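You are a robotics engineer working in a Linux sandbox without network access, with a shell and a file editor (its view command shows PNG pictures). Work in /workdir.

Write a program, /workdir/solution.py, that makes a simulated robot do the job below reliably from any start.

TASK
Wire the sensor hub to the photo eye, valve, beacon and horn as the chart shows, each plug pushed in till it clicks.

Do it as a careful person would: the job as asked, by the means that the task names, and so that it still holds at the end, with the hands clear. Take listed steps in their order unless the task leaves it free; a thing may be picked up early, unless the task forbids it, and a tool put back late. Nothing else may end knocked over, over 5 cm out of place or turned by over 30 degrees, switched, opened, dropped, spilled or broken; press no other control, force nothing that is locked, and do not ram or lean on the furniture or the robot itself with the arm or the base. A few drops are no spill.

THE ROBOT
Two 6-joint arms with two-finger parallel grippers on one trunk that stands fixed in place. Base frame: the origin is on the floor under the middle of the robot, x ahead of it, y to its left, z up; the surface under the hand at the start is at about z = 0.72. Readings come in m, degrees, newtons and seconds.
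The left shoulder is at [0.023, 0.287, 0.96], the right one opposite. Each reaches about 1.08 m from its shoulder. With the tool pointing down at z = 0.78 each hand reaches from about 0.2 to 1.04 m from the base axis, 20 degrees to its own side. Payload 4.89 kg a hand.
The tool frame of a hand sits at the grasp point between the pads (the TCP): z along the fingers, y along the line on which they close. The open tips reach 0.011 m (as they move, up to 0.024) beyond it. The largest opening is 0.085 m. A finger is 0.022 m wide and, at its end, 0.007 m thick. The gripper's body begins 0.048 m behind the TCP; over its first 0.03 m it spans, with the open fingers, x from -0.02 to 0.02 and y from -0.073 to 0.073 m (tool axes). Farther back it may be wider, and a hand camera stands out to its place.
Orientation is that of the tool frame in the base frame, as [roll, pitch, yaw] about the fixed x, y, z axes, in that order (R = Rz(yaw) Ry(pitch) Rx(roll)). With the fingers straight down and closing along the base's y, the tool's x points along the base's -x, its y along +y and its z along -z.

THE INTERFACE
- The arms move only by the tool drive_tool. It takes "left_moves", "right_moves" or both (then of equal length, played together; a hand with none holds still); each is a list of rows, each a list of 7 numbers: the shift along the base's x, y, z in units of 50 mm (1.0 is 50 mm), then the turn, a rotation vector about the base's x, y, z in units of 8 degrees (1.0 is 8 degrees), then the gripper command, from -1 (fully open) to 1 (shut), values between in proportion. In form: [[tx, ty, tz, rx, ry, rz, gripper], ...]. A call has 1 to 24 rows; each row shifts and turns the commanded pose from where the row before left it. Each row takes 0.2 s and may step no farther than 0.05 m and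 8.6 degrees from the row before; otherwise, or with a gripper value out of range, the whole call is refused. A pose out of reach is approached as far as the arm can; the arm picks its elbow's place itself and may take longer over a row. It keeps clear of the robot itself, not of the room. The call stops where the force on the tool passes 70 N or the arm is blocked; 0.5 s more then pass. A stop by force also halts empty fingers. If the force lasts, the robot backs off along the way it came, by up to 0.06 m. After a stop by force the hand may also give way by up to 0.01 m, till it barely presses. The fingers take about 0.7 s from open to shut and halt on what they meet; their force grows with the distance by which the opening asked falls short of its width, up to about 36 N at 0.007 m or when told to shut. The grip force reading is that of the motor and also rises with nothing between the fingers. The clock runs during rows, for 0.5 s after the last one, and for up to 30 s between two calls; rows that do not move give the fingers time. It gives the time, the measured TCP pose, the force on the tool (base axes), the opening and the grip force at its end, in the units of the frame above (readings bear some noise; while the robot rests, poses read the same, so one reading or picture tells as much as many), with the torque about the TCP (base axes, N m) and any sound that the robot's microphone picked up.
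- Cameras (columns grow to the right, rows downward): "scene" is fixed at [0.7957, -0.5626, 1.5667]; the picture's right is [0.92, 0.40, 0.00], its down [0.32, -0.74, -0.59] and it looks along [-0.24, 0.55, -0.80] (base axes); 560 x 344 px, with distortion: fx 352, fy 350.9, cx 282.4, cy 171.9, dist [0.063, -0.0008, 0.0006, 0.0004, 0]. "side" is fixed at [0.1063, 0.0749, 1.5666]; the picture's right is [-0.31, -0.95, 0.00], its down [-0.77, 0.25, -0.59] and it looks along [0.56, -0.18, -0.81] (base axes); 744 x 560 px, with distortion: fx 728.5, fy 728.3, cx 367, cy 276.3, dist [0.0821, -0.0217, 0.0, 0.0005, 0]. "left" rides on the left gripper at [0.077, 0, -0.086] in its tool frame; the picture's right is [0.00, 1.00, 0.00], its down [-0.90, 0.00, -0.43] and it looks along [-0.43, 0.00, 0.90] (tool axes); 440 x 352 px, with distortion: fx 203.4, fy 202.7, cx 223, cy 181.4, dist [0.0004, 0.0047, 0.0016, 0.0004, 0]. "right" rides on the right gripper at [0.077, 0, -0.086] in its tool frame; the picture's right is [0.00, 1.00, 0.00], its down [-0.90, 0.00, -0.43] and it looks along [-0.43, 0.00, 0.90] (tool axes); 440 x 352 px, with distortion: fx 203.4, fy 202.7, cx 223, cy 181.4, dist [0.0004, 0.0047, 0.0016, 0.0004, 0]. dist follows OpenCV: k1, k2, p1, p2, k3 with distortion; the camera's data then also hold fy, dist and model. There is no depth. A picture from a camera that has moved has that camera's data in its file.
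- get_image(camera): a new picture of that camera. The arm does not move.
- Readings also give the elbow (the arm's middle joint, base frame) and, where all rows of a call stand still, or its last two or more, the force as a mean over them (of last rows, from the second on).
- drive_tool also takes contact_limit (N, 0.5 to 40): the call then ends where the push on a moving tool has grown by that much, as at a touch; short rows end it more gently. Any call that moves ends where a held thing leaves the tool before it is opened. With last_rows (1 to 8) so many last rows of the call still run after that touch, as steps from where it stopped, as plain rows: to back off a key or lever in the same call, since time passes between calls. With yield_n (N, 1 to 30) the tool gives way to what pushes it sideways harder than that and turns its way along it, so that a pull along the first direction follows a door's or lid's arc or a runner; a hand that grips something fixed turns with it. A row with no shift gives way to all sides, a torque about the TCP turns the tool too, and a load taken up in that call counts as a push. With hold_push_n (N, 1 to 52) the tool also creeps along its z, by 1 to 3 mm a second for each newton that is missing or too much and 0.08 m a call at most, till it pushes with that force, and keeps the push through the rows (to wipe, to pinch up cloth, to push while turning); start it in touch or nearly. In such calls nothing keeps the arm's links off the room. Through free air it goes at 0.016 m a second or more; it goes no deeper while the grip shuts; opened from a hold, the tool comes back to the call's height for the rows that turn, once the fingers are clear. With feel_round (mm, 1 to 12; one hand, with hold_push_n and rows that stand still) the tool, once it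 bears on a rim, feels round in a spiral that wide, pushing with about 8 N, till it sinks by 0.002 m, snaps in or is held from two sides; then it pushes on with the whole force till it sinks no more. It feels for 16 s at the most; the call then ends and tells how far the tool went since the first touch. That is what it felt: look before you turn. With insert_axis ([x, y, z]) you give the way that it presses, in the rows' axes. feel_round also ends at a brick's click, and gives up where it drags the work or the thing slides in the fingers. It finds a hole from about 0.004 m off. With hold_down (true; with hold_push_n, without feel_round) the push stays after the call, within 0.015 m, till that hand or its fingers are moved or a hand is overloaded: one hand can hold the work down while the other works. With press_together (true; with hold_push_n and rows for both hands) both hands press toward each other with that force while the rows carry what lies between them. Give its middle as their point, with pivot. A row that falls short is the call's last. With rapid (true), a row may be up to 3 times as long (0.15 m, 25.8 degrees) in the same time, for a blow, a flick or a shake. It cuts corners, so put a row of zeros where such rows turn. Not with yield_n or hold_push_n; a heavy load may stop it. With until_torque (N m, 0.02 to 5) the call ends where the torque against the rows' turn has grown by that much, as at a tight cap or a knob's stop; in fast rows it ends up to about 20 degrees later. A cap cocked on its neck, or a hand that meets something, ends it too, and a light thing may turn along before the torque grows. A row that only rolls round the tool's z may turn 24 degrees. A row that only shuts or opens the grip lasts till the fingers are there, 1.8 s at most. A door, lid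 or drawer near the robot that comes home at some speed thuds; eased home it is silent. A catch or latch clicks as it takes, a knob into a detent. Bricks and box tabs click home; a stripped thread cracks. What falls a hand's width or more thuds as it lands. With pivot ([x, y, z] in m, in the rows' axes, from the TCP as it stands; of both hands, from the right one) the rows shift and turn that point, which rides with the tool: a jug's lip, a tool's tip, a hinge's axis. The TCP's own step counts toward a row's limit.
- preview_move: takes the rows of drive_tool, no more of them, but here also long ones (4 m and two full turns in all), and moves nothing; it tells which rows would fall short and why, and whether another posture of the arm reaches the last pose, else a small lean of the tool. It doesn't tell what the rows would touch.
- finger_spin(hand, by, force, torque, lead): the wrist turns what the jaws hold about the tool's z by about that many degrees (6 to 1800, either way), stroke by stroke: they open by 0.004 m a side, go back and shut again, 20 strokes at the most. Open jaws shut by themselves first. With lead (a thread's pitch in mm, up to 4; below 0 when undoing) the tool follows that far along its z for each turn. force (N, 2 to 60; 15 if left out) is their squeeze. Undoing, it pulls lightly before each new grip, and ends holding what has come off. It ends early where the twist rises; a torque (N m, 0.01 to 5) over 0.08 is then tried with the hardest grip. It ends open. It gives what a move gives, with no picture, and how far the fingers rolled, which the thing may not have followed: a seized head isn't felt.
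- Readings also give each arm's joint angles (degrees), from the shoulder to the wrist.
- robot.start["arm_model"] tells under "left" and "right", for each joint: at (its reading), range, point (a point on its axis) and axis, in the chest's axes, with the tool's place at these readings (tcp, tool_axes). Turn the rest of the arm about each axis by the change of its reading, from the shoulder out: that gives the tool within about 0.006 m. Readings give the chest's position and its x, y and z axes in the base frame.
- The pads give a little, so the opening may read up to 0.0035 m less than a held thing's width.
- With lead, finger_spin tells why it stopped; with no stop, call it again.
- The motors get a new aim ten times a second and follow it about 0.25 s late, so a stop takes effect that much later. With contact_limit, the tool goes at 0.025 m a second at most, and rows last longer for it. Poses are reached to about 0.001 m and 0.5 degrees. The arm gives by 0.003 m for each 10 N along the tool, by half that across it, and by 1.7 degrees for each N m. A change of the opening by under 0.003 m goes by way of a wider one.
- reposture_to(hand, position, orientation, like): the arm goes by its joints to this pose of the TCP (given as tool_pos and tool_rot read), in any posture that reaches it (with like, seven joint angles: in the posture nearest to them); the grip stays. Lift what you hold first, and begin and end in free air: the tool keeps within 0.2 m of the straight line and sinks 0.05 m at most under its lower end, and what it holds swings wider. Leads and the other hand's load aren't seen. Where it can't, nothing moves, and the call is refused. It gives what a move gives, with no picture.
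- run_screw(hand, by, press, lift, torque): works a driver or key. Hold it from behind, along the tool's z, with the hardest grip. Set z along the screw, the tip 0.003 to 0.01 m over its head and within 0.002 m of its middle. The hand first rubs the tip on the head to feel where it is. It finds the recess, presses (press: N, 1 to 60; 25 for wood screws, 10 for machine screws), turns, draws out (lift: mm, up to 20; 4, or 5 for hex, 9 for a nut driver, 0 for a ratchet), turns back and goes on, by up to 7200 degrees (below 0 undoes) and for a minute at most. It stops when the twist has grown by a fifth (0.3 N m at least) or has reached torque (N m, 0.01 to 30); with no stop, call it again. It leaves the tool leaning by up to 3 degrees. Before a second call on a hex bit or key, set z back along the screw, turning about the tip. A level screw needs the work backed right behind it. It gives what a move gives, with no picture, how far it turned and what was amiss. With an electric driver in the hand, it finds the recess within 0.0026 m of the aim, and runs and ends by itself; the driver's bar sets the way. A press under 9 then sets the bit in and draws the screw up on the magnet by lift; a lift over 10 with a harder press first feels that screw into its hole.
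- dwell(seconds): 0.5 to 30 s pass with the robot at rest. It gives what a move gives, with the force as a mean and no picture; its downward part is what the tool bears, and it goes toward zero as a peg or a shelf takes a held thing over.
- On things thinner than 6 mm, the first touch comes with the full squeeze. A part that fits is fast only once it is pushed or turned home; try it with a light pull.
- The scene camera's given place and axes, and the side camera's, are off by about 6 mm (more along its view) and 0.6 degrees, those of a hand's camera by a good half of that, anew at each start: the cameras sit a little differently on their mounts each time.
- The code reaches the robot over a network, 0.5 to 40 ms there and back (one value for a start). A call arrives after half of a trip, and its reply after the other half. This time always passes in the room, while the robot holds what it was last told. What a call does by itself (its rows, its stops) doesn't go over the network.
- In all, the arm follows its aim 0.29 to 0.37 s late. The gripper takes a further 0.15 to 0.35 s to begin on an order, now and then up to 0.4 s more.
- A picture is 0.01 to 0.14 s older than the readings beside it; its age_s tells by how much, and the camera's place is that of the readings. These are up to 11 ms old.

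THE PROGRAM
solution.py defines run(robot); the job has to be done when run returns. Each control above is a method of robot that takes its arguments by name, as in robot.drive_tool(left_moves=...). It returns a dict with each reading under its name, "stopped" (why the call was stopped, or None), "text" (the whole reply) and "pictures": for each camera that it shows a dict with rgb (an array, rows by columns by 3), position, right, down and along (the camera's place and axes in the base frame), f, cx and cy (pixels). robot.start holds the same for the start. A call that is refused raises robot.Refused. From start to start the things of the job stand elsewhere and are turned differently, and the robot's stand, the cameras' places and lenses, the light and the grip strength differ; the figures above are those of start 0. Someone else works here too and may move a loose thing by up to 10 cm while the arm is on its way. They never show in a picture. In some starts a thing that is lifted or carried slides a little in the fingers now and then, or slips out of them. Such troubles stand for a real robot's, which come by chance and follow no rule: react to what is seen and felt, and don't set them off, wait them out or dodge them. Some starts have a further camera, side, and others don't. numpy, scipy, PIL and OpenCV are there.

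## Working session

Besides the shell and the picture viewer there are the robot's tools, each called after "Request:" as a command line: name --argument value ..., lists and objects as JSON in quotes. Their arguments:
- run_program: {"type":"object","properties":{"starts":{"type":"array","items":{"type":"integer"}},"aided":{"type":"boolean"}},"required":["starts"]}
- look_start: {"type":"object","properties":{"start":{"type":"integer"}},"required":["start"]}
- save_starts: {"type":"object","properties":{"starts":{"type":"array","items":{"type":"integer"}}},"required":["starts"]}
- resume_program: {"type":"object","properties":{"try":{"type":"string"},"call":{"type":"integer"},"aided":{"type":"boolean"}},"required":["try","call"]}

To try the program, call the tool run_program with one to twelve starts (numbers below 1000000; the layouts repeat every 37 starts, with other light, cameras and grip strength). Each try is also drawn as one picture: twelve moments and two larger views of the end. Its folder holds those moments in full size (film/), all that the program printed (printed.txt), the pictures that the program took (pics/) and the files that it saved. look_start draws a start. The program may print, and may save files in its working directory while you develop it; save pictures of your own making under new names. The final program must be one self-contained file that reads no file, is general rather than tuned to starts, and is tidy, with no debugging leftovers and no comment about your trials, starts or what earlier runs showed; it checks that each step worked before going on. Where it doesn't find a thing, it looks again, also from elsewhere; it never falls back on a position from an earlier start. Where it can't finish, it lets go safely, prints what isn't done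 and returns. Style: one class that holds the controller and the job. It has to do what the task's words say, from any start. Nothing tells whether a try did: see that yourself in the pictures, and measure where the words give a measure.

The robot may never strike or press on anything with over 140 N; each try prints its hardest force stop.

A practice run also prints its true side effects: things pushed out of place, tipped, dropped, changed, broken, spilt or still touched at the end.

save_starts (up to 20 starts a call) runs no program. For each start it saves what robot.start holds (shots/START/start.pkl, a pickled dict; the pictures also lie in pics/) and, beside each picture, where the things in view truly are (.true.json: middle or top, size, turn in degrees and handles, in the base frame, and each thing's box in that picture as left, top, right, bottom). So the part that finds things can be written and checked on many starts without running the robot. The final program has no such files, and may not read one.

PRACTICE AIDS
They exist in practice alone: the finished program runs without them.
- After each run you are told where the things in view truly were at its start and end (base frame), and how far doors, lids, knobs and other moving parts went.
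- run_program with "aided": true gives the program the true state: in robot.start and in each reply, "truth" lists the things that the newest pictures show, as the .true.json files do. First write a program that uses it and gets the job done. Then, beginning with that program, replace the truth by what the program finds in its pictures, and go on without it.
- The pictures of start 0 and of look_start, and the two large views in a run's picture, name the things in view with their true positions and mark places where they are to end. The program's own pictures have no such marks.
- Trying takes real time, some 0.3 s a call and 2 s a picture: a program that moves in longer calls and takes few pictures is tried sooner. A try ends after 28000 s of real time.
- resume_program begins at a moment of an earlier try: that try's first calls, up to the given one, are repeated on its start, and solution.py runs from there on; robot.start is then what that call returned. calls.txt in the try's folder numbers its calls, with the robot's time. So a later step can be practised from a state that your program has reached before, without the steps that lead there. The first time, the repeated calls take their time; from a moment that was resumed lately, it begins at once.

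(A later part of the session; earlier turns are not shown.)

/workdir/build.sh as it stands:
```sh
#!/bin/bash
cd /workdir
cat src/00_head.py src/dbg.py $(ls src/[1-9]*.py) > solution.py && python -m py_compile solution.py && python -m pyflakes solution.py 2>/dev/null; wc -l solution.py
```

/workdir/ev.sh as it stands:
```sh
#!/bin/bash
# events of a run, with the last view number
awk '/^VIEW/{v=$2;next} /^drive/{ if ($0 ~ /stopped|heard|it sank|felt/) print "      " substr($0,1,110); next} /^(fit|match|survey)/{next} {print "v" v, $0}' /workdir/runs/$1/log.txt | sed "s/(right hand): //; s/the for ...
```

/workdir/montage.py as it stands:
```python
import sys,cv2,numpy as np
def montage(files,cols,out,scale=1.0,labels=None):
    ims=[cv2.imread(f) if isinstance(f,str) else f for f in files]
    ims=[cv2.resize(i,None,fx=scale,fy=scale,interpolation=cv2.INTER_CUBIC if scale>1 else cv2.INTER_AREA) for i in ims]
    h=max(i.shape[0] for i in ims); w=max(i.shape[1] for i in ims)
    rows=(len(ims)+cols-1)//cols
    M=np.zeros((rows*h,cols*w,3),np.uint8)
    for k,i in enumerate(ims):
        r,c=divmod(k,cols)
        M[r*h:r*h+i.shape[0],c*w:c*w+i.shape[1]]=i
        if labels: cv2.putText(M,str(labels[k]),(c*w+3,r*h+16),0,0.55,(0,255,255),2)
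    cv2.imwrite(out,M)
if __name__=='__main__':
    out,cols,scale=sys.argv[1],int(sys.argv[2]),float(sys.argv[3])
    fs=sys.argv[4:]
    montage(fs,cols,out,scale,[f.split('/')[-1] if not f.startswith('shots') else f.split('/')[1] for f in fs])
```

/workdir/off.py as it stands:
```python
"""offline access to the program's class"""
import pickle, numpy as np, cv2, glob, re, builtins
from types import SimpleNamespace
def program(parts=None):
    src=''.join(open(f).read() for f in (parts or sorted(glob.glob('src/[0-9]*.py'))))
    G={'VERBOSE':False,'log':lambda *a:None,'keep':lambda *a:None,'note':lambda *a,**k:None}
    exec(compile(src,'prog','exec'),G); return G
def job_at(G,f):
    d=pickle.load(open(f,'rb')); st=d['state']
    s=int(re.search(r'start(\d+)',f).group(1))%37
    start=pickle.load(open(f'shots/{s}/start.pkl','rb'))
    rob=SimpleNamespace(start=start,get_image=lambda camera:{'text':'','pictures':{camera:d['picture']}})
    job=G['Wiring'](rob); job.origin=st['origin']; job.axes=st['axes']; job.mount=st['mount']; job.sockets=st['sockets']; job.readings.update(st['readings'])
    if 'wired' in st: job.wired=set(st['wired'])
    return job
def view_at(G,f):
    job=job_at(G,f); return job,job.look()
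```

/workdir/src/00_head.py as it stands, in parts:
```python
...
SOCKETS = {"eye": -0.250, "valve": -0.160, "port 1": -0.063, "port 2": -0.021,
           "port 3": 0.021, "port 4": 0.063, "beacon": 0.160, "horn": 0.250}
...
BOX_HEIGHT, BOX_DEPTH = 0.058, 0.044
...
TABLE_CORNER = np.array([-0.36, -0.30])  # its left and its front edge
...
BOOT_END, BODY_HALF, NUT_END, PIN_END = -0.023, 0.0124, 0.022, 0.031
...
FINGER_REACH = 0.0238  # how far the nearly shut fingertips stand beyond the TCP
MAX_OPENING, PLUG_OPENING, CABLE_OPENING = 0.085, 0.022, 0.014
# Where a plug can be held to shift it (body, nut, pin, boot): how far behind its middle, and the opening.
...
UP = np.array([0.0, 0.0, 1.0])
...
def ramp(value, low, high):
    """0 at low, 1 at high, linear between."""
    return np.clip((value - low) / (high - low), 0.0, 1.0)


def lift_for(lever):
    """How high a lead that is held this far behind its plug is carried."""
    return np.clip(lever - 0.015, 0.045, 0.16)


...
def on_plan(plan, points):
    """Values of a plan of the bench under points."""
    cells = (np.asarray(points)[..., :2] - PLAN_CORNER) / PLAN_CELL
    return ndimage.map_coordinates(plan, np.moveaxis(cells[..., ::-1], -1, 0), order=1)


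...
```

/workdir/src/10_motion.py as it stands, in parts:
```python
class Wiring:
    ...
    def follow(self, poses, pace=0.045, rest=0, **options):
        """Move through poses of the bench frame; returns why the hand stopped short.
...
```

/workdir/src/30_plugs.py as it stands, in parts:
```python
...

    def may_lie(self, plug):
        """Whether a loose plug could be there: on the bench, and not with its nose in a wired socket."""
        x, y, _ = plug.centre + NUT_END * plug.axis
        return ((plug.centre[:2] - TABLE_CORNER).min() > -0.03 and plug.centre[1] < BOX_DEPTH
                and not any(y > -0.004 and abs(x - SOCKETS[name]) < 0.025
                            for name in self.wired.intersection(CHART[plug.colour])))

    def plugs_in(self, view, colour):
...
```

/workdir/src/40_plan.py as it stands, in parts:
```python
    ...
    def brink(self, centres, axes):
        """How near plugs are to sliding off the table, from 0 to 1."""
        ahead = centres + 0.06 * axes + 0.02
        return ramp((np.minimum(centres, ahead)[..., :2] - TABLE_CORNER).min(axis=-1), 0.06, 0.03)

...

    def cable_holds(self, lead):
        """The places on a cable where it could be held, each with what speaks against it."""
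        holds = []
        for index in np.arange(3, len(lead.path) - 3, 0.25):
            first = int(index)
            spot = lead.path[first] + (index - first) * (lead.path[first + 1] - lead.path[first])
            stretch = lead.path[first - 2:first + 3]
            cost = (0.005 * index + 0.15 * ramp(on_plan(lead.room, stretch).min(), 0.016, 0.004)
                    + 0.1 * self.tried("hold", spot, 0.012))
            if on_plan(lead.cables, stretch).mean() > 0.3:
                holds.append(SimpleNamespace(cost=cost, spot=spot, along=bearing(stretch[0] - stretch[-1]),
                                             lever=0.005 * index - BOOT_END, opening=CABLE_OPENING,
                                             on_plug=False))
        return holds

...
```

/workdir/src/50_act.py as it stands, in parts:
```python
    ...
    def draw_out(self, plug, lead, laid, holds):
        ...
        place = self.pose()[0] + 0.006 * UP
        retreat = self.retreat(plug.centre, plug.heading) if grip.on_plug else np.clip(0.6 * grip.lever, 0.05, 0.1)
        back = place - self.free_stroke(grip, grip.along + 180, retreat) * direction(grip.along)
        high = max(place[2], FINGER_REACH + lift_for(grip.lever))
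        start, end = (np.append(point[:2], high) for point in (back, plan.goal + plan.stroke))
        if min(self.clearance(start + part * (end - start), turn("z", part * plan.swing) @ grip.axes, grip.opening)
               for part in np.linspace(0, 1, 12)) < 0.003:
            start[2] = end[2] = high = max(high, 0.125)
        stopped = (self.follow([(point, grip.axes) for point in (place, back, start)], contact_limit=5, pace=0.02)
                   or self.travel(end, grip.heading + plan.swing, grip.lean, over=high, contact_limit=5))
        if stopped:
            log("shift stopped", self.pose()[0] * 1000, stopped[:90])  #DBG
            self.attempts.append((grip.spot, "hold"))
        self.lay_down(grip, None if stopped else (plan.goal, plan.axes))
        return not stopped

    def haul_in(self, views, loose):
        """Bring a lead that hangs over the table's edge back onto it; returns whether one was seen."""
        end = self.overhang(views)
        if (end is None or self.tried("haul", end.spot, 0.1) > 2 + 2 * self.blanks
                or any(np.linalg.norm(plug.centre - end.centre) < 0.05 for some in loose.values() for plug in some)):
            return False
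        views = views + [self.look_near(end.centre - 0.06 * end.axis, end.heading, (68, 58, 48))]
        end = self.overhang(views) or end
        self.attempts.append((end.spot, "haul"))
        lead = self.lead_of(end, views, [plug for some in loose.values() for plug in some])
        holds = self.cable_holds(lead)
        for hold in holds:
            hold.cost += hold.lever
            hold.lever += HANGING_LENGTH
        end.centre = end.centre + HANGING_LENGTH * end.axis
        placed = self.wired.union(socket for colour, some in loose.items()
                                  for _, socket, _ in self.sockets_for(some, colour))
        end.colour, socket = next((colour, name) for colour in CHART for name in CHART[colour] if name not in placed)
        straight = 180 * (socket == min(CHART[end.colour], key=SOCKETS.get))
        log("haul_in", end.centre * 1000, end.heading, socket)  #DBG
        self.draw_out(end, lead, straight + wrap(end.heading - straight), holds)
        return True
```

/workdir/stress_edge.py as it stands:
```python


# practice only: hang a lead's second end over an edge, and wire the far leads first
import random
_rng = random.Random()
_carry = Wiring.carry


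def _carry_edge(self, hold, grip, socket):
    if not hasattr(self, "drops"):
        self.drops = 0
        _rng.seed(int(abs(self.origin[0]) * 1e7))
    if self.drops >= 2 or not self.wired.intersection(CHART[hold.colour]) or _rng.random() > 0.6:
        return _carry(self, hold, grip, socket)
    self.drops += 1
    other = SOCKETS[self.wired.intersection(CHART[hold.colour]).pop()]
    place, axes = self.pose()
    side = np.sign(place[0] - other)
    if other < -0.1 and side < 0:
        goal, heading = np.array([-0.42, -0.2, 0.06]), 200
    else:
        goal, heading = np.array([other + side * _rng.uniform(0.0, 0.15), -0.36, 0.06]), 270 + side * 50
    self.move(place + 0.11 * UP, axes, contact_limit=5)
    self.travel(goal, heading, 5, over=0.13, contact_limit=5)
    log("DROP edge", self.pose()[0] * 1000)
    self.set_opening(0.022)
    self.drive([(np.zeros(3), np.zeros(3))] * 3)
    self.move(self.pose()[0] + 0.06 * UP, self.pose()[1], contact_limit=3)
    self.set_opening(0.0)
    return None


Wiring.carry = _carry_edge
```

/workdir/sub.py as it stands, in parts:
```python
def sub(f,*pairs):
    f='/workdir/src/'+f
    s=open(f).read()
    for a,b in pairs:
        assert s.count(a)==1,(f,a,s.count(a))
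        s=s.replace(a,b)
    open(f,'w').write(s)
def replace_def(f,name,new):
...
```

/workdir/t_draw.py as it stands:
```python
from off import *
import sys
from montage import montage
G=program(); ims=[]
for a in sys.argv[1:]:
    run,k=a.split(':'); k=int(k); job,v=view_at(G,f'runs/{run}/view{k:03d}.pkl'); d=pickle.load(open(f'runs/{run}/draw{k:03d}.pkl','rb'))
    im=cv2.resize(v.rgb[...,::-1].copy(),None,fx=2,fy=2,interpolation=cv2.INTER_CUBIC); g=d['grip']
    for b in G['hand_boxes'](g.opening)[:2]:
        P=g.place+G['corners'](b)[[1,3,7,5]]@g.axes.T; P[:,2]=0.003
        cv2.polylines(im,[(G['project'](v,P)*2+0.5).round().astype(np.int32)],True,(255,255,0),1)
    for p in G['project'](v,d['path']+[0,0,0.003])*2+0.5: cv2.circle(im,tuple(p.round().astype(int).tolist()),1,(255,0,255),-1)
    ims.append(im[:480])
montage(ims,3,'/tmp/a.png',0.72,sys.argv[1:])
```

Request:
run_program --starts '[816,821,792,793,794,795]'

```text
start 816: the program ran to its end; ended at 2137 s after 950 calls; force stops 0; side effects: none; picture: runs/018_start816/film.png
truly, at the start (base frame, m): lead with red plugs middle [0.794, 0.058, 0.723]; red plug middle [0.631, 0.213, 0.727], turned -124.0 degrees; red plug middle [0.956, -0.097, 0.727], turned -137.0 degrees; lead with green plugs middle [0.603, -0.026, 0.723]; green plug middle [0.756, -0.19, 0.727], turned 54.0 degrees; green plug middle [0.448, 0.137, 0.727], turned -127.0 degrees; lead with white plugs middle [0.752, -0.044, 0.723]; white plug middle [0.616, 0.135, 0.727], turned 32.0 degrees; white plug middle [0.887, -0.224, 0.727], turned 174.0 degrees; lead with blue plugs middle [0.645, 0.0, 0.723]; blue plug middle [0.797, -0.165, 0.727], turned 44.0 degrees; blue plug middle [0.491, 0.164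, 0.727], turned 42.0 degrees; clamp plate middle [0.948, -0.382, 0.726], turned -45.0 degrees; wiring chart middle [0.931, 0.294, 0.853], turned -28.0 degrees
truly, at the end (base frame, m): lead with red plugs middle [0.764, -0.054, 0.74]; red plug middle [0.732, 0.113, 0.75], turned 136.0 degrees; red plug middle [0.89, -0.044, 0.75], turned 137.0 degrees; lead with green plugs middle [0.601, 0.092, 0.737]; green plug middle [0.761, 0.084, 0.75], turned 133.0 degrees; green plug middle [0.599, 0.246, 0.75], turned 131.0 degrees; lead with white plugs middle [0.782, -0.201, 0.723]; white plug middle [0.684, -0.299, 0.615], turned -147.0 degrees; white plug middle [0.953, -0.107, 0.75], turned 134.0 degrees; lead with blue plugs middle [0.667, 0.026, 0.734]; blue plug middle [0.821, 0.025, 0.75], turned 134.0 degrees; blue plug middle [0.663, 0.182, 0.75], turned -55.0 degrees
Not done: no plug in port 3.
setbacks {'port 1': 1.25, 'port 3': 27, 'port 4': 0.25, 'beacon': 0.25} clock 2136.9 views 292

start 821: the program ran to its end; ended at 954 s after 420 calls; force stops 0; side effects: none; picture: runs/018_start821/film.png
truly, at the start (base frame, m): lead with red plugs middle [0.79, 0.005, 0.725]; red plug middle [0.661, 0.189, 0.727], turned -146.0 degrees; red plug middle [0.927, -0.174, 0.727], turned -138.0 degrees; lead with green plugs middle [0.648, -0.112, 0.723]; green plug middle [0.8, -0.277, 0.727], turned 54.0 degrees; green plug middle [0.494, 0.052, 0.727], turned -127.0 degrees; lead with white plugs middle [0.728, 0.09, 0.723]; white plug middle [0.562, 0.239, 0.727], turned 37.0 degrees; white plug middle [0.895, -0.061, 0.727], turned -153.0 degrees; lead with blue plugs middle [0.641, 0.025, 0.723]; blue plug middle [0.801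, -0.132, 0.727], turned 46.0 degrees; blue plug middle [0.48, 0.183, 0.727], turned 45.0 degrees; clamp plate middle [0.948, -0.382, 0.726], turned -45.0 degrees; wiring chart middle [1.036, 0.228, 0.853], turned -54.0 degrees
truly, at the end (base frame, m): lead with red plugs middle [0.73, -0.036, 0.732]; red plug middle [0.732, 0.114, 0.749], turned 143.0 degrees; red plug middle [0.889, -0.044, 0.75], turned -121.0 degrees; lead with green plugs middle [0.635, 0.079, 0.736]; green plug middle [0.762, 0.083, 0.75], turned -43.0 degrees; green plug middle [0.6, 0.246, 0.75], turned 143.0 degrees; lead with white plugs middle [0.785, -0.077, 0.738]; white plug middle [0.79, 0.054, 0.749], turned -53.0 degrees; white plug middle [0.953, -0.108, 0.75], turned -47.0 degrees; lead with blue plugs middle [0.692, 0.041, 0.742]; blue plug middle [0.821, 0.024, 0.75], turned -47.0 degrees; blue plug middle [0.663, 0.182, 0.75], turned -139.0 degrees
All eight plugs clicked home.
setbacks {'port 1': 0.25, 'port 4': 3.25, 'horn': 1.25} clock 954.5 views 109

start 792: the program ran to its end; ended at 681 s after 305 calls; force stops 0; side effects: none; picture: runs/018_start792/film.png
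truly, at the start (base frame, m): lead with red plugs middle [0.737, -0.018, 0.723]; red plug middle [0.605, 0.164, 0.727], turned 30.0 degrees; red plug middle [0.864, -0.203, 0.727], turned -149.0 degrees; lead with green plugs middle [0.568, -0.101, 0.723]; green plug middle [0.71, -0.275, 0.727], turned 50.0 degrees; green plug middle [0.424, 0.073, 0.727], turned -130.0 degrees; lead with white plugs middle [0.697, -0.002, 0.725]; white plug middle [0.518, 0.134, 0.727], turned -127.0 degrees; white plug middle [0.871, -0.143, 0.727], turned -133.0 degrees; lead with blue plugs middle [0.673, 0.031, 0.725]; blue plug middle [0.793, -0.158, 0.727], turned 28.0 degrees; blue plug middle [0.53, 0.204, 0.727], turned 41.0 degrees; wiring chart middle [0.899, 0.205, 0.853], turned -56.0 degrees
truly, at the end (base frame, m): lead with red plugs middle [0.68, -0.051, 0.735]; red plug middle [0.66, 0.113, 0.749], turned 138.0 degrees; red plug middle [0.819, -0.044, 0.75], turned -46.0 degrees; lead with green plugs middle [0.556, 0.077, 0.743]; green plug middle [0.691, 0.084, 0.75], turned 136.0 degrees; green plug middle [0.529, 0.246, 0.75], turned 145.0 degrees; lead with white plugs middle [0.712, -0.064, 0.737]; white plug middle [0.719, 0.055, 0.75], turned 131.0 degrees; white plug middle [0.881, -0.107, 0.75], turned -49.0 degrees; lead with blue plugs middle [0.629, 0.042, 0.751]; blue plug middle [0.75, 0.025, 0.75], turned -45.0 degrees; blue plug middle [0.593, 0.181, 0.75], turned -44.0 degrees
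All eight plugs clicked home.
setbacks {'port 1': 0.25, 'port 4': 3.25} clock 681.0 views 84

start 793: the program ran to its end; ended at 738 s after 333 calls; force stops 0; side effects: none; picture: runs/018_start793/film.png
truly, at the start (base frame, m): lead with red plugs middle [0.802, -0.032, 0.723]; red plug middle [0.608, 0.082, 0.727], turned -64.0 degrees; red plug middle [0.996, -0.146, 0.727], turned 65.0 degrees; lead with green plugs middle [0.615, -0.037, 0.723]; green plug middle [0.767, -0.202, 0.727], turned 53.0 degrees; green plug middle [0.462, 0.128, 0.727], turned -127.0 degrees; lead with white plugs middle [0.732, 0.06, 0.725]; white plug middle [0.58, 0.225, 0.727], turned 42.0 degrees; white plug middle [0.88, -0.109, 0.727], turned 37.0 degrees; lead with blue plugs middle [0.793, 0.006, 0.726]; blue plug middle [0.912, -0.183, 0.727], turned 31.0 degrees; blue plug middle [0.658, 0.185, 0.727], turned 39.0 degrees
truly, at the end (base frame, m): lead with red plugs middle [0.768, -0.03, 0.746]; red plug middle [0.731, 0.114, 0.749], turned -140.0 degrees; red plug middle [0.889, -0.044, 0.75], turned -44.0 degrees; lead with green plugs middle [0.608, 0.085, 0.736]; green plug middle [0.761, 0.084, 0.749], turned -56.0 degrees; green plug middle [0.599, 0.246, 0.75], turned 138.0 degrees; lead with white plugs middle [0.8, -0.062, 0.745]; white plug middle [0.791, 0.054, 0.75], turned -52.0 degrees; white plug middle [0.952, -0.107, 0.75], turned -47.0 degrees; lead with blue plugs middle [0.674, 0.022, 0.736]; blue plug middle [0.821, 0.025, 0.75], turned 135.0 degrees; blue plug middle [0.663, 0.182, 0.75], turned -42.0 degrees
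All eight plugs clicked home.
setbacks {'valve': 0.25, 'port 3': 1, 'beacon': 1.5} clock 737.9 views 87

start 794: the program ran to its end; ended at 1051 s after 461 calls; force stops 0; side effects: none; picture: runs/018_start794/film.png
truly, at the start (base frame, m): lead with red plugs middle [0.685, -0.11, 0.725]; red plug middle [0.512, 0.034, 0.727], turned -127.0 degrees; red plug middle [0.86, -0.251, 0.727], turned -126.0 degrees; lead with green plugs middle [0.624, -0.178, 0.723]; green plug middle [0.806, -0.31, 0.727], turned 65.0 degrees; green plug middle [0.441, -0.047, 0.727], turned -115.0 degrees; lead with white plugs middle [0.768, -0.056, 0.723]; white plug middle [0.612, 0.106, 0.727], turned 38.0 degrees; white plug middle [0.923, -0.219, 0.727], turned -155.0 degrees; lead with blue plugs middle [0.608, -0.073, 0.723]; blue plug middle [0.811, -0.171, 0.727], turned 66.0 degrees; blue plug middle [0.419, 0.047, 0.727], turned 51.0 degrees; wiring chart middle [0.962, 0.176, 0.853], turned -47.0 degrees; clamp plate middle [0.877, -0.452, 0.726], turned -45.0 degrees; wing nut middle [0.979, -0.562, 0.733], turned -45.0 degrees
truly, at the end (base frame, m): lead with red plugs middle [0.663, -0.079, 0.741]; red plug middle [0.661, 0.043, 0.75], turned 132.0 degrees; red plug middle [0.818, -0.114, 0.75], turned -47.0 degrees; lead with green plugs middle [0.548, 0.009, 0.736]; green plug middle [0.691, 0.013, 0.75], turned -45.0 degrees; green plug middle [0.529, 0.175, 0.75], turned 139.0 degrees; lead with white plugs middle [0.744, -0.179, 0.74]; white plug middle [0.72, -0.016, 0.75], turned 138.0 degrees; white plug middle [0.882, -0.178, 0.75], turned 147.0 degrees; lead with blue plugs middle [0.597, -0.03, 0.732]; blue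 plug middle [0.75, -0.046, 0.75], turned -64.0 degrees; blue plug middle [0.592, 0.112, 0.749], turned -90.0 degrees
All eight plugs clicked home.
setbacks {'port 1': 5.5, 'port 3': 1.25, 'port 4': 0.25, 'beacon': 0.25} clock 1050.7 views 117

start 795: the program ran to its end; ended at 2045 s after 917 calls; force stops 0; side effects: none; picture: runs/018_start795/film.png
truly, at the start (base frame, m): lead with red plugs middle [0.767, -0.039, 0.725]; red plug middle [0.628, 0.137, 0.727], turned -146.0 degrees; red plug middle [0.912, -0.21, 0.727], turned -140.0 degrees; lead with green plugs middle [0.589, -0.031, 0.723]; green plug middle [0.744, -0.194, 0.727], turned 54.0 degrees; green plug middle [0.433, 0.131, 0.727], turned -126.0 degrees; lead with white plugs middle [0.674, 0.043, 0.725]; white plug middle [0.519, 0.204, 0.727], turned 44.0 degrees; white plug middle [0.814, -0.132, 0.727], turned 33.0 degrees; lead with blue plugs middle [0.758, 0.047, 0.723]; blue plug middle [0.905, -0.123, 0.727], turned 42.0 degrees; blue plug middle [0.61, 0.216, 0.727], turned 40.0 degrees; wiring chart middle [0.904, 0.292, 0.853], turned -45.0 degrees; clamp plate middle [0.948, -0.382, 0.726], turned -45.0 degrees
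truly, at the end (base frame, m): lead with red plugs middle [0.724, -0.03, 0.735]; red plug middle [0.731, 0.112, 0.748], turned 144.0 degrees; red plug middle [0.888, -0.044, 0.75], turned -49.0 degrees; lead with green plugs middle [0.6, 0.092, 0.741]; green plug middle [0.76, 0.084, 0.749], turned 126.0 degrees; green plug middle [0.599, 0.246, 0.75], turned -43.0 degrees; lead with white plugs middle [0.703, -0.107, 0.736]; white plug middle [0.791, 0.054, 0.75], turned -46.0 degrees; white plug middle [0.704, -0.093, 0.727], turned 137.0 degrees; lead with blue plugs middle [0.687, 0.018, 0.738]; blue plug middle [0.821, 0.025, 0.75], turned 137.0 degrees; blue plug middle [0.663, 0.182, 0.75], turned 136.0 degrees; wiring chart middle [0.904, 0.292, 0.853], turned -45.0 degrees
Not done: no plug in horn.
setbacks {'valve': 1.25, 'port 2': 2, 'port 3': 4.25, 'horn': 18.25} clock 2044.7 views 265
```

```bash
cd /workdir && ./build.sh; python an.py 018 | sed 's/SLID\[[^]]*\]\[-45.0[^]]*\]; //; s/stopped in row[^;]*//g; s/lost; //g; s/; lost//g; s/SETBACK/SB/g' | cut -c1-260 > /tmp/an.txt; awk '/^==/{p=($2~/795|816/)} p' /tmp/an.txt | head -75
```

```text
1489 solution.py
== 018_start795 36 tasks
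 v14 blue valve (-272, -12): h158; draw lever79->(-250,-150,h202)
 v24 blue valve (-282, -157): h170; DROP edge [ -37.2 -358.9 54.7]; SB; haul_in [ 31.5 -434.5 0. ] 265 valve; draw lever168->(-40,-170,h207)
 v33 white horn (170, -137): h358; draw lever-24->(200,-200,h-23)
 v49 white horn (292, -249): h332; DROP edge [ 75.8 -360.4 62.7]; SB; haul_in [ 134.5 -434.5 0. ] 275 valve; draw lever168->(-50,-180,h187); shift stopped [ 120.2 -192.6 28.6] ; haul_in [ 150.5 -434.5 0. ] 275 horn; draw lever168->(200,-240,h-21); shift stoppe
 v74 green eye (-281, -197): h179; ok
 v85 white horn (-247, -318): unsure [-247.2 -317.9 7. ] 310 0.52; draw lever0->(-230,-230,h-23); hold width 0.0 [-248.3 -318.3 25.7]; SB
 v95 blue valve (-93, -282): h196; ok
 v106 green port 2 (104, -195): h351; draw lever0->(70,-210,h-45); hold width 0.0219 [ 104.5 -194.5 31.9]; SB
 v115 white horn (-384, -264): unsure [-384.4 -263.9 7.3] 152 0.51; draw lever0->(-280,-240,h-239); hold width 0.0002 [-383.9 -264.4 25.2]; SB
 v125 green port 2 (98, -197): h356; depth-1.6; nudge [ -1.5 -19.9 0. ]; SB
 v134 white horn (-384, -267): unsure [-384.1 -266.8 7.3] 161 0.4; draw lever27->(-280,-240,h-233); hold width 0.0002 [-359.9 -276.5 25.7]; SB
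 v144 green port 2 (90, -216): h348; depth1.8; ok
 v160 white horn (-382, -324): unsure [-382.5 -324.4 7.1] 147 0.7; draw lever0->(-280,-240,h-252); hold width 0.0 [-381.6 -325.7 26.1]; SB
 v165 white horn (-342, -306): unsure [-342.1 -305.7 7. ] 152 0.55; draw lever0->(-280,-240,h-235); hold width 0.0 [-341.8 -304.7 26.2]; SB
 v170 white horn (-384, -321): unsure [-384.5 -321.1 7.1] 148 0.54; draw lever27->(-280,-240,h-252); hold width 0.0 [-361. -335.4 26.1]; SB
 v175 white horn (-366, -142): unsure [-365.8 -142.4 7. ] 352 0.43; draw lever0->(-280,-160,h-4); hold width 0.0 [-366.2 -142.7 25.8]; SB
 v180 white horn (-99, -308): unsure [ -98.6 -308. 7. ] 149 0.56; draw lever0->(-30,-240,h-240); hold width 0.0 [ -99. -308.3 25.8]; SB
 v185 white horn (-91, -308): unsure [ -90.9 -308.2 7. ] 146 0.42; draw lever0->(-30,-240,h-241); hold width 0.0 [ -89.7 -307. 25.9]; SB
 v190 white horn (-342, -307): unsure [-342.1 -306.6 7.1] 151 0.42; draw lever-24->(-280,-240,h-236); hold width 0.0002 [-363. -295.4 26.7]; SB
 v195 white horn (-383, -324): unsure [-383.3 -323.5 7. ] 149 0.41; draw lever-24->(-280,-240,h-252); hold width 0.0 [-404.3 -310.5 25.2]; SB
 v200 white horn (-389, -329): unsure [-388.6 -328.7 7. ] 144 0.33; draw lever0->(-280,-240,h-257); hold width 0.0 [-389.8 -329.9 26.2]; SB
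 v205 white horn (-368, -145): unsure [-367.7 -144.9 7. ] 350 0.31; draw lever-24->(-280,-160,h-10); hold width 0.0002 [-343.3 -149.7 25.8]; SB
 v210 white horn (-339, -305): unsure [-338.8 -305.2 7. ] 155 0.3; draw lever27->(-280,-240,h-229); hold width 0.0003 [-314.8 -315.4 25.3]; SB
 v215 white horn (-377, -112): unsure [-377.3 -112. 7. ] 346 0.36; draw lever0->(-280,-150,h-17); hold width 0.0002 [-377.3 -113. 25.9]; SB; haul_in [ 204.4 -421.6 0. ] 295 horn; draw lever182->(180,-230,h-22); shift stopped [ 113.7 -167.3 28. ] 
 v223 white horn (-362, -311): unsure [-328.3 -329.4 8.9] 265 0.33; draw lever0->(-250,-210,h-409); hold width 0.0001 [-328.3 -329.8 27.5]; SB
 v228 white horn (-97, -308): unsure [ -96.7 -308. 7. ] 148 0.33; draw lever-24->(-30,-240,h-240); hold width 0.0 [-118.2 -293.1 24.3]; SB; haul_in [ 181. -430.1 0. ] 285 horn; draw lever194->(160,-230,h-23); HEARD pop; seated port 3 [ 0.1  0.  -0.3] 89 0.0
 v241 white port 3 (-49, -87): h100; z14.2 p-10; depth-1.3; nudge [27.1 4.6 -0. ]; SB
 v245 white port 3 (-42, -86): h101; draw lever0->(20,-100,h114); shift stopped [-46.7 -92.1 37.5] ; SB
 v249 white port 3 (-38, -85): h99; draw lever-24->(20,-100,h112); hold width 0.02 [-41.9 -68.2 38.6]; SB
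 v253 white port 3 (-40, -84): h100; z11.8 p-6; depth0.0; nudge [-13.7 -2.5 0. ]; SB
 v257 white port 3 (-42, -84): h100; draw lever133->(20,-100,h112)
 v261 white port 3 (-19, -165): h190; z17.5 p-11; pushed [ 0.8 -8.8 0.1]; felt [0.9 3.6 7.9] heard: snap
== 018_start816 38 tasks
 v8 red beacon (240, -7): h2; draw lever124->(190,-120,h-38)
 v18 red port 1 (-203, -38): h160; draw lever53->(-170,-120,h185)
 v28 white port 3 (-110, -99): h163; DROP edge [ 161.4 -359.6 60.4]; SB
 v34 red port 1 (-150, -116): h167; DROP edge [ 85.2 -359.3 59.8]; SB; haul_in [ 138. -435. 0.] 270 port 1; draw lever158->(60,-140,h180); haul_in [ 149.5 -434.5 0. ] 265 port 1; draw lever168->(0,-230,h204); hold width 0.0 [ 164.5 -266.4 28.8]; haul_in [ 111.
 v54 white port 3 (-388, -264): unsure [-387.7 -263.8 7.3] 151 0.47; draw lever0->(-80,-220,h45); hold width 0.0 [-387.6 -264.3 26.5]; SB
 v64 blue valve (-261, -153): h177; ok
 v75 blue port 4 (204, -138): h9; draw lever27->(130,-130,h13)
 v84 blue port 4 (130, -127): h25; ok
 v101 green port 2 (99, -183): h6; pushed [ 0.1 -10.9 -0.3]; felt [-0.8 -0.1 -0.8] heard: snap
 v107 white port 3 (92, -305): unsure [ 91.8 -304.9 6.9] 179 0.47; draw lever0->(240,-230,h122); hold width 0.0 [ 91.4 -304.8 26.8]; SB
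 v117 red port 1 (-52, -235): h167; ok
 v133 white port 3 (-386, -321): unsure [-385.8 -321.3 7.1] 136 0.63; draw lever0->(-70,-230,h52); hold width 0.0 [-385.7 -321.4 25.3]; SB
 v138 white port 3 (-383, -323): unsure [-382.7 -323.4 7. ] 145 0.53; draw lever-24->(-70,-230,h53); hold width 0.0 [-402.8 -309.6 25.1]; SB
 v143 white port 3 (-345, -305): unsure [-344.9 -304.7 7.1] 153 0.53; draw lever0->(-70,-230,h58); hold width 0.0 [-345.1 -305. 26. ]; SB
 v148 white port 3 (-96, -308): unsure [ -96.5 -308.5 7. ] 156 0.5; draw lever0->(-50,-240,h131); hold width 0.0 [ -95.9 -307.8 25.9]; SB
 v153 white port 3 (-358, -305): unsure [-358.3 -305.4 7.2] 106 0.4; draw lever0->(-70,-230,h48); hold width 0.0 [-358. -305.3 27. ]; SB
 v158 white port 3 (-340, -305): unsure [-340.5 -305.2 7. ] 153 0.36; draw lever-24->(-70,-230,h59); hold width 0.0002 [-362.3 -293.9 25.8]; SB
 v163 white port 3 (-383, -321): unsure [-383.2 -321.2 7. ] 145 0.4; draw lever27->(-60,-230,h51); hold width 0.0 [-361.5 -336.2 25.6]; SB
 v168 white port 3 (-358, -306): unsure [-357.9 -306.3 7.1] 107 0.3; draw lever-24->(-70,-230,h48); hold width 0.0 [-365.2 -282.6 25.4]; SB
 v173 white port 3 (-370, -157): unsure [-369.8 -157.1 7.1] 288 0.3; draw lever0->(-100,-100,h339); hold width 0.0001 [-368.7 -157. 26.1]; SB
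 v178 white port 3 (-385, -322): unsure [-385.4 -322.2 7.1] 137 0.28; draw lever0->(-70,-230,h52); hold width 0.0 [-385.6 -322. 26.2]; SB; haul_in [ 194.5 -434.5 0. ] 275 port 3; draw lever168->(50,-190,h203); hold width 0.0001 [ 181.2 -267.4 28.8]; haul_in [ 
 v194 white port 3 (-254, 28): unsure [-254.5 27.7 6.9] 167 0.35; no hold; SB
 v204 white port 3 (-365, -57): unsure [-364.9 -56.8 7.4] 280 0.35; draw lever0->(-110,-100,h321); hold width 0.0 [-365. -56.6 26.1]; SB
 v214 white port 3 (-365, -131): unsure [-365.3 -131.2 7.4] 286 0.38; draw lever0->(-100,-100,h334); hold width 0.0 [-365.1 -131.5 25.9]; SB
 v224 white port 3 (-242, 26): unsure [-242.3 26.1 6.9] 159 0.32; no hold; SB
 v229 white port 3 (-361, -307): unsure [-360.8 -306.8 7.2] 106 0.29; draw lever27->(-60,-230,h47); hold width 0.0 [-353.7 -332.9 25.8]; SB
 v239 white port 3 (-364, -77): unsure [-364.1 -77.2 7.4] 84 0.3; draw lever27->(-70,-210,h11); hold width 0.0 [-368. -104.6 26.5]; SB
 v254 white port 3 (-364, -190): unsure [-363.8 -202.8 9.1] 281 0.21; draw lever0->(-100,-100,h-15); hold width 0.0001 [-363.9 -202.3 27.5]; SB
 v259 white port 3 (-364, -190): unsure [-362.9 -203.2 9.4] 270 0.21; draw lever-24->(-100,-100,h345); hold width 0.0 [-363.1 -228.3 28.3]; SB
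 v264 white port 3 (437, -305): unsure [ 437.2 -304.6 7. ] 183 0.61; draw lever0->(260,-240,h172); hold width 0.0 [ 437.4 -305.1 25.8]; SB
 v269 white port 3 (72, -301): unsure [ 71.7 -300.8 6.9] 164 0.48; draw lever0->(110,-240,h136); hold width 0.0 [ 71.8 -300.9 24.6]; SB
 v274 white port 3 (444, -304): unsure [ 443.8 -304.2 7. ] 181 0.44; draw lever-24->(260,-240,h171); hold width 0.0 [ 418.4 -304.9 26.5]; SB
 v279 white port 3 (-364, -191): unsure [-364.4 -203.3 9.1] 283 0.2; draw lever27->(-100,-100,h-15); hold width 0.0 [-369.6 -176. 28.4]; SB
 v284 white port 3 (86, -305): unsure [ 86.3 -305.2 7. ] 189 0.39; draw lever-24->(80,-240,h186); hold width 0.0002 [ 63.2 -309.1 27.3]; SB
 v289 white port 3 (305, -85): unsure [305.4 -85.3 6.9] 288 0.36; no hold; SB
```

```bash
cd /workdir && for r in 795 816 821 792 793 794; do echo == $r; ./ev.sh 018_start$r | grep -A6 "haul_in" | grep -v "^--\|TASK\|lost\|inspect\|flat\|held\|take" | sed 's/stopped in row/row/; s/the force on the t.*//; s/  */ /g; s/touch//' | awk '/haul_in/{printf "\n"} {printf "%s | ",$0}' | cut -c1-330; echo; done
```

```text
== 795

v31 haul_in [ 31.5 -434.5 0. ] 265 valve | v31 draw_out [ 47.2 -267.2 0. ] 84 0 168 to [ -40. -170. 7.] 207 |  drive 258.5 [ 47.7 -268.2 24.1] [-0.1 -0.4 0.4] 0.014 row 8  | v35 draw_out [ 194.5 -137.6 7. ] -2 0 -24 to [ 200. -200. 7.] -23 | 
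v56 haul_in [ 134.5 -434.5 0. ] 275 valve | v56 draw_out [ 120.6 -267. 0. ] 91 0 168 to [ -50. -180. 7.] 187 |  drive 518.2 [ 120.2 -192.6 28.6] [ 0.7 -2.7 -0.4] 0.0038 row 6  | v56 shift stopped [ 120.2 -192.6 28.6] row 6  | 
v59 haul_in [ 150.5 -434.5 0. ] 275 horn | v59 draw_out [ 134.8 -267.2 0. ] -81 0 168 to [ 200. -240. 7.] -21 |  drive 547.4 [ 133.5 -265.8 24. ] [-0.4 0.7 1.8] 0.0139 row 8  |  drive 552.9 [ 123. -199.4 28.7] [ 0.3 -2. -1.5] 0.0037 row 5  | v59 shift stopped [ 123. -199.4 28.7] row 5  | 
v67 haul_in [ -65.5 -415.8 0. ] 240 valve | v67 draw_out [ 18.7 -270.5 0. ] 56 0 168 to [-110. -240. 7.] 195 |  drive 609.0 [ 19. -269.9 28.1] [-0.2 -0.4 2. ] 0.0135 row 8  | 
v221 haul_in [ 204.4 -421.6 0. ] 295 horn | v221 draw_out [ 131.1 -255.8 0. ] -79 0 182 to [ 180. -230. 7.] -22 |  drive 1651.4 [ 132. -256.2 23.9] [-0.2 0.1 0.4] 0.0138 row 7  |  drive 1657.5 [ 113.7 -167.3 28. ] [ 0.7 -1.7 0.8] 0.0036 row 7  | v221 shift stopped [ 113.7 -167.3 28. ] row 7  | v226 unsure [-328.3 -329.4 8.9] 265
v234 haul_in [ 181. -430.1 0. ] 285 horn | v234 draw_out [ 129.2 -243.1 0. ] -72 0 194 to [ 160. -230. 7.] -23 |  drive 1766.3 [ 129.1 -243.8 23.7] [-1.1 -0.6 0.5] 0.0142 row 8  |  drive 1789.4 [ -16.9 -154.4 36.9] [ 0.5 -0.4 2.7] 0.0031 row 18  |  drive 1802.8 [-158.8 -135.1 217.2] [0.6 0.5 0.7] 0.0254 ['heard: pop'] | v239 sea

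== 816

v41 haul_in [ 138. -435. 0.] 270 port 1 | v41 draw_out [ 138. -277. 0.] 88 0 158 to [ 60. -140. 7.] 180 |  drive 364.7 [ 138.7 -276.8 28.4] [1.1 0.5 1.9] 0.0137 row 8  | 
v44 haul_in [ 149.5 -434.5 0. ] 265 port 1 | v44 draw_out [ 165. -267.3 0. ] 77 0 168 to [ 0. -230. 7.] 204 |  drive 419.3 [ 164.6 -266.4 28.6] [0.1 0.5 1.4] 0.0136 row 8  | v44 hold width 0.0 [ 164.5 -266.4 28.8] | 
v47 haul_in [ 111.2 -432.8 0. ] 260 port 1 | v47 draw_out [ 140.9 -267.5 0. ] 81 0 168 to [ 0. -230. 7.] 204 |  drive 455.6 [ 141.8 -266.8 28.8] [0.3 0.6 1.6] 0.0141 row 8  |  drive 478.1 [ 150.3 -161.6 35.1] [ 0.1 0.4 -0.5] 0.0035 row 17  | v57 unsure [-387.7 -263.8 7.3] 151 0.47 | 
v184 haul_in [ 194.5 -434.5 0. ] 275 port 3 | v184 draw_out [ 180.3 -267.1 0. ] 91 0 168 to [ 50. -190. 7.] 203 |  drive 1413.8 [ 181.2 -267.4 28.6] [ 0.3 -0.3 1.7] 0.0141 row 8  | v184 hold width 0.0001 [ 181.2 -267.4 28.8] | 
v187 haul_in [ 206.8 -432.8 0. ] 280 port 3 | v187 draw_out [ 177.8 -255. 0. ] 86 0 180 to [ 50. -180. 7.] 203 |  drive 1446.3 [ 177.4 -255.8 28.8] [-1.3 -0.1 1. ] 0.014 row 8  | v187 hold width 0.0002 [ 177.3 -255.7 29.1] | v197 unsure [-254.5 27.7 6.9] 167 0.35 | 

== 821

v41 haul_in [ 76.8 -432.8 0. ] 280 horn | v41 draw_out [ 47.9 -267.4 0. ] -76 0 168 to [ 250. -160. 7.] -7 |  drive 338.6 [ 48.2 -267.3 24.7] [-0.4 0.5 0.7] 0.014 row 8  | 
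v44 haul_in [ 164.9 -426.4 0. ] 290 horn | v44 draw_out [ 107.2 -268.6 0. ] -63 0 168 to [ 250. -150. 7.] 0 |  drive 392.7 [ 108.1 -268.6 24.9] [-0.3 1.1 -0.3] 0.0136 row 8  | 
v59 haul_in [ -74.8 -432.8 0. ] 260 port 4 | v59 draw_out [ -44.1 -267.7 0. ] 79 0 168 to [ 40. -140. 7.] -2 |  drive 551.3 [ -44.2 -267.6 24.8] [-0.4 -0.1 0.4] 0.014 row 8  |  drive 557.5 [ -25.5 -177.8 30.2] [-0.1 -2.8 -0.8] 0.0039 row 8  | v59 shift stopped [ -25.5 -177.8 30.2] row 8  | 
v62 haul_in [ -9.5 -434.5 0. ] 275 port 4 | v62 draw_out [ -23.4 -267. 0. ] -86 0 168 to [ 40. -140. 7.] 1 |  drive 587.6 [ -23.4 -266.5 24.6] [ 0.4 -0.1 0.5] 0.0141 row 8  |  drive 594.0 [ -30.9 -167.2 30.3] [-0.6 -0.5 -0.3] 0.0036 row 7  | v62 shift stopped [ -30.9 -167.2 30.3] row 7  |  drive 595.1 [ -30.6 -166.7 29.3] [ 0.7 

== 792

v59 haul_in [ -98.9 -426.4 0. ] 250 port 4 | v59 draw_out [ -41.2 -268.6 0. ] 66 0 168 to [ 60. -190. 7.] -43 |  drive 452.1 [ -41.2 -267.8 24.3] [0.3 0.3 0.6] 0.0141 row 8  |  drive 474.4 [-62.5 -79.4 33.3] [ 0.6 -2.1 0.7] 0.0035 row 17  | 

== 793

v45 haul_in [ -39.5 -415.8 0. ] 240 beacon | v45 draw_out [ 44. -270.1 0. ] 60 0 168 to [ 90. -130. 7.] 23 |  drive 386.8 [ 43.9 -270.9 23.9] [-0.4 1. 0.5] 0.014 row 8  |  drive 393.1 [ 92.2 -189.7 29. ] [-1. -3.8 -0.7] 0.0032 row 8  | v45 shift stopped [ 92.2 -189.7 29. ] row 8  | 
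v54 haul_in [ 61.2 -432.8 0. ] 260 beacon | v54 draw_out [ 90.3 -267.4 0. ] -99 0 168 to [ 140. -200. 7.] -29 | 

== 794

v41 haul_in [ 203.5 -434.5 0. ] 265 port 3 | v41 draw_out [ 219. -267.2 0. ] 87 0 168 to [ 90. -160. 7.] 192 |  drive 334.1 [ 218.8 -267.7 24. ] [-0.1 0.4 -0.1] 0.0139 row 8  |  drive 386.4 [-151.6 -133.5 28.8] [0.1 0.6 2.4] 0.0221 row 7  | 
v79 haul_in [ -4.9 -426.4 0. ] 250 port 1 | v79 draw_out [ 50.8 -273.2 0. ] 72 0 163 to [ -20. -120. 7.] 173 |  drive 713.2 [ 51.3 -273. 23.8] [ 0.6 -0.1 0. ] 0.014 row 8  |  drive 735.2 [ 141.3 -139. 29.6] [0.1 0. 2.5] 0.0039 row 16  | 
```

```bash
cd /workdir && python t_draw.py 018_start816:41 018_start816:44 018_start816:47 018_start816:184 018_start816:187 018_start795:67
```

```text
(no output)
```

View /tmp/a.png

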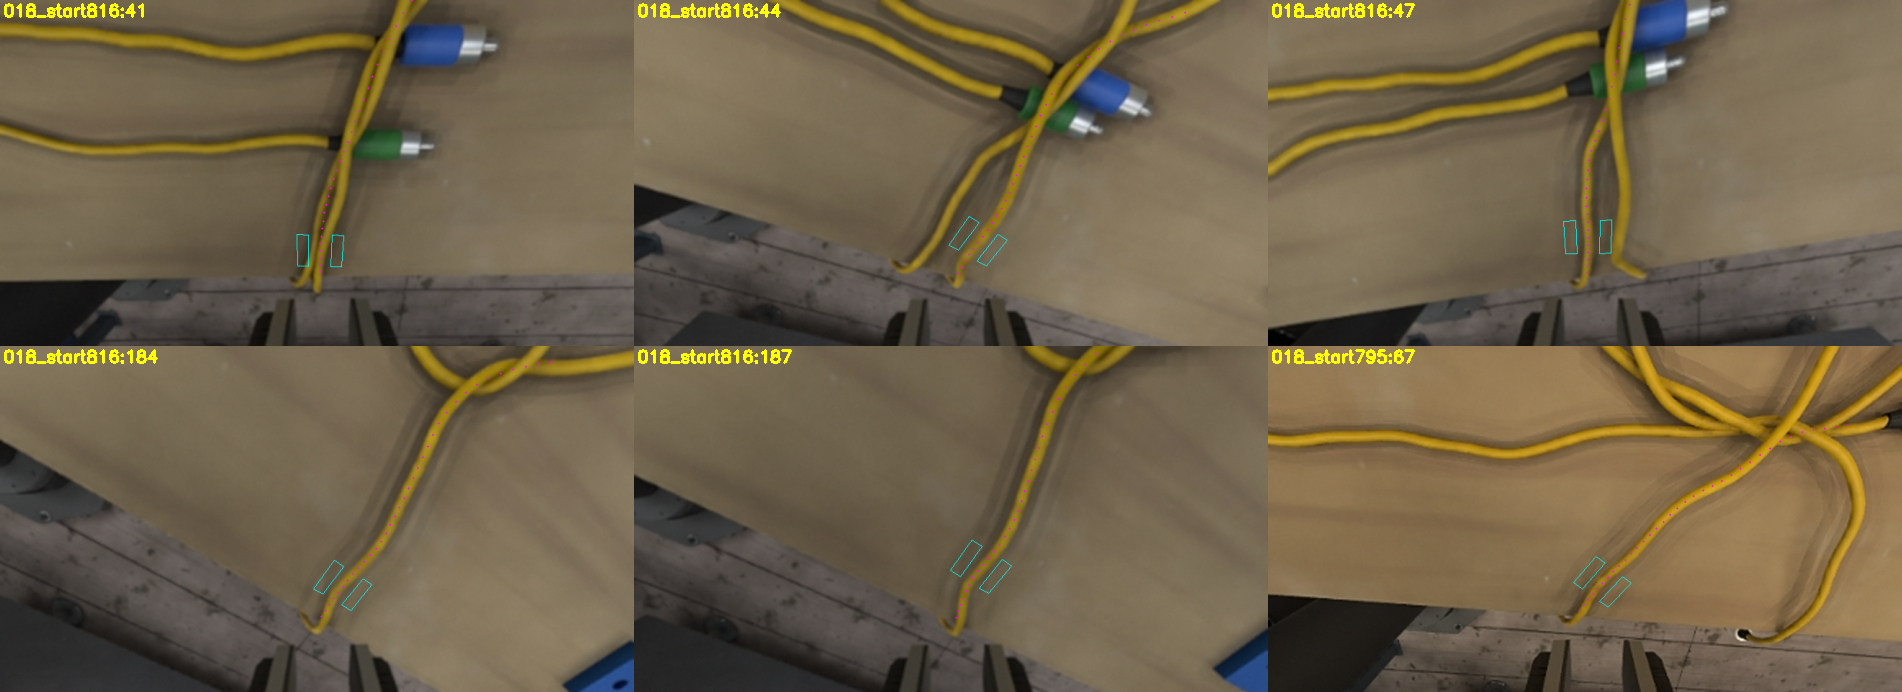

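```bash
cd /workdir && python - <<'E'
from sub import *
replace_def('30_plugs.py','may_lie','''
    def may_lie(self, plug):
        """Whether a loose plug could be there: on the bench, and not inside a device."""
        inside = any(y > -0.002 and min(abs(x - along) for along in SOCKETS.values()) < 0.025
                     for x, y, _ in (plug.centre, plug.centre + NUT_END * plug.axis))
        return inland(plug.centre) > 0.002 and plug.centre[1] < BOX_DEPTH and not inside
''')
sub('00_head.py',
('''def lift_for(lever):''','''def inland(points):
    """How far points lie inside the table's left and front edges."""
    return (points[..., :2] - TABLE_CORNER).min(axis=-1)


def lift_for(lever):'''),
('''MAX_OPENING, PLUG_OPENING, CABLE_OPENING = 0.085, 0.022, 0.014''','''MAX_OPENING, PLUG_OPENING, CABLE_OPENING, HAULING_OPENING = 0.085, 0.022, 0.014, 0.026'''))
sub('40_plan.py',
('''ramp((np.minimum(centres, ahead)[..., :2] - TABLE_CORNER).min(axis=-1), 0.06, 0.03)''','''ramp(inland(np.minimum(centres, ahead)), 0.06, 0.03)'''),
('''    def cable_holds(self, lead):''','''    def cable_holds(self, lead, opening):'''),
('''            cost = (0.005 * index + 0.15 * ramp(on_plan(lead.room, stretch).min(), 0.016, 0.004)
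''','''            cost = (0.005 * index + 0.15 * ramp(on_plan(lead.room, stretch).min() - opening / 2, 0.009, -0.003)
'''),
('''opening=CABLE_OPENING,
                                             on_plug=False))''','''opening=opening, on_plug=False))'''))
sub('60_job.py',('''self.cable_holds(lead)''','''self.cable_holds(lead, CABLE_OPENING)'''))
sub('50_act.py',('''self.cable_holds(lead)''','''self.cable_holds(lead, HAULING_OPENING)'''),
('''        stopped = (self.follow([(point, grip.axes) for point in (place, back, start)], contact_limit=5, pace=0.02)
''','''        way = (place, back, start) if inland(plug.centre) > 0 else (place + 0.04 * UP, start)
        stopped = (self.follow([(point, grip.axes) for point in way], contact_limit=5, pace=0.02)
'''))
E
./build.sh; python t_reg.py 018_start816 018_start795 016_start746 016_start750 2>&1 | cut -c1-170 | awk '!/gained \[\]/ || !/white/' | head -40
```

```text
1493 solution.py
018_start795 v42-43 lost [('blue', [31.0, -315.0], 394, 0.43)] gained []
018_start795 v48-49 lost [('blue', [31.0, -315.0], 397, 0.43)] gained []
152 surveys
```

```bash
cd /workdir && ./build.sh && cat stress_edge.py >> solution.py && python -m py_compile solution.py
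```

```text
1493 solution.py
```

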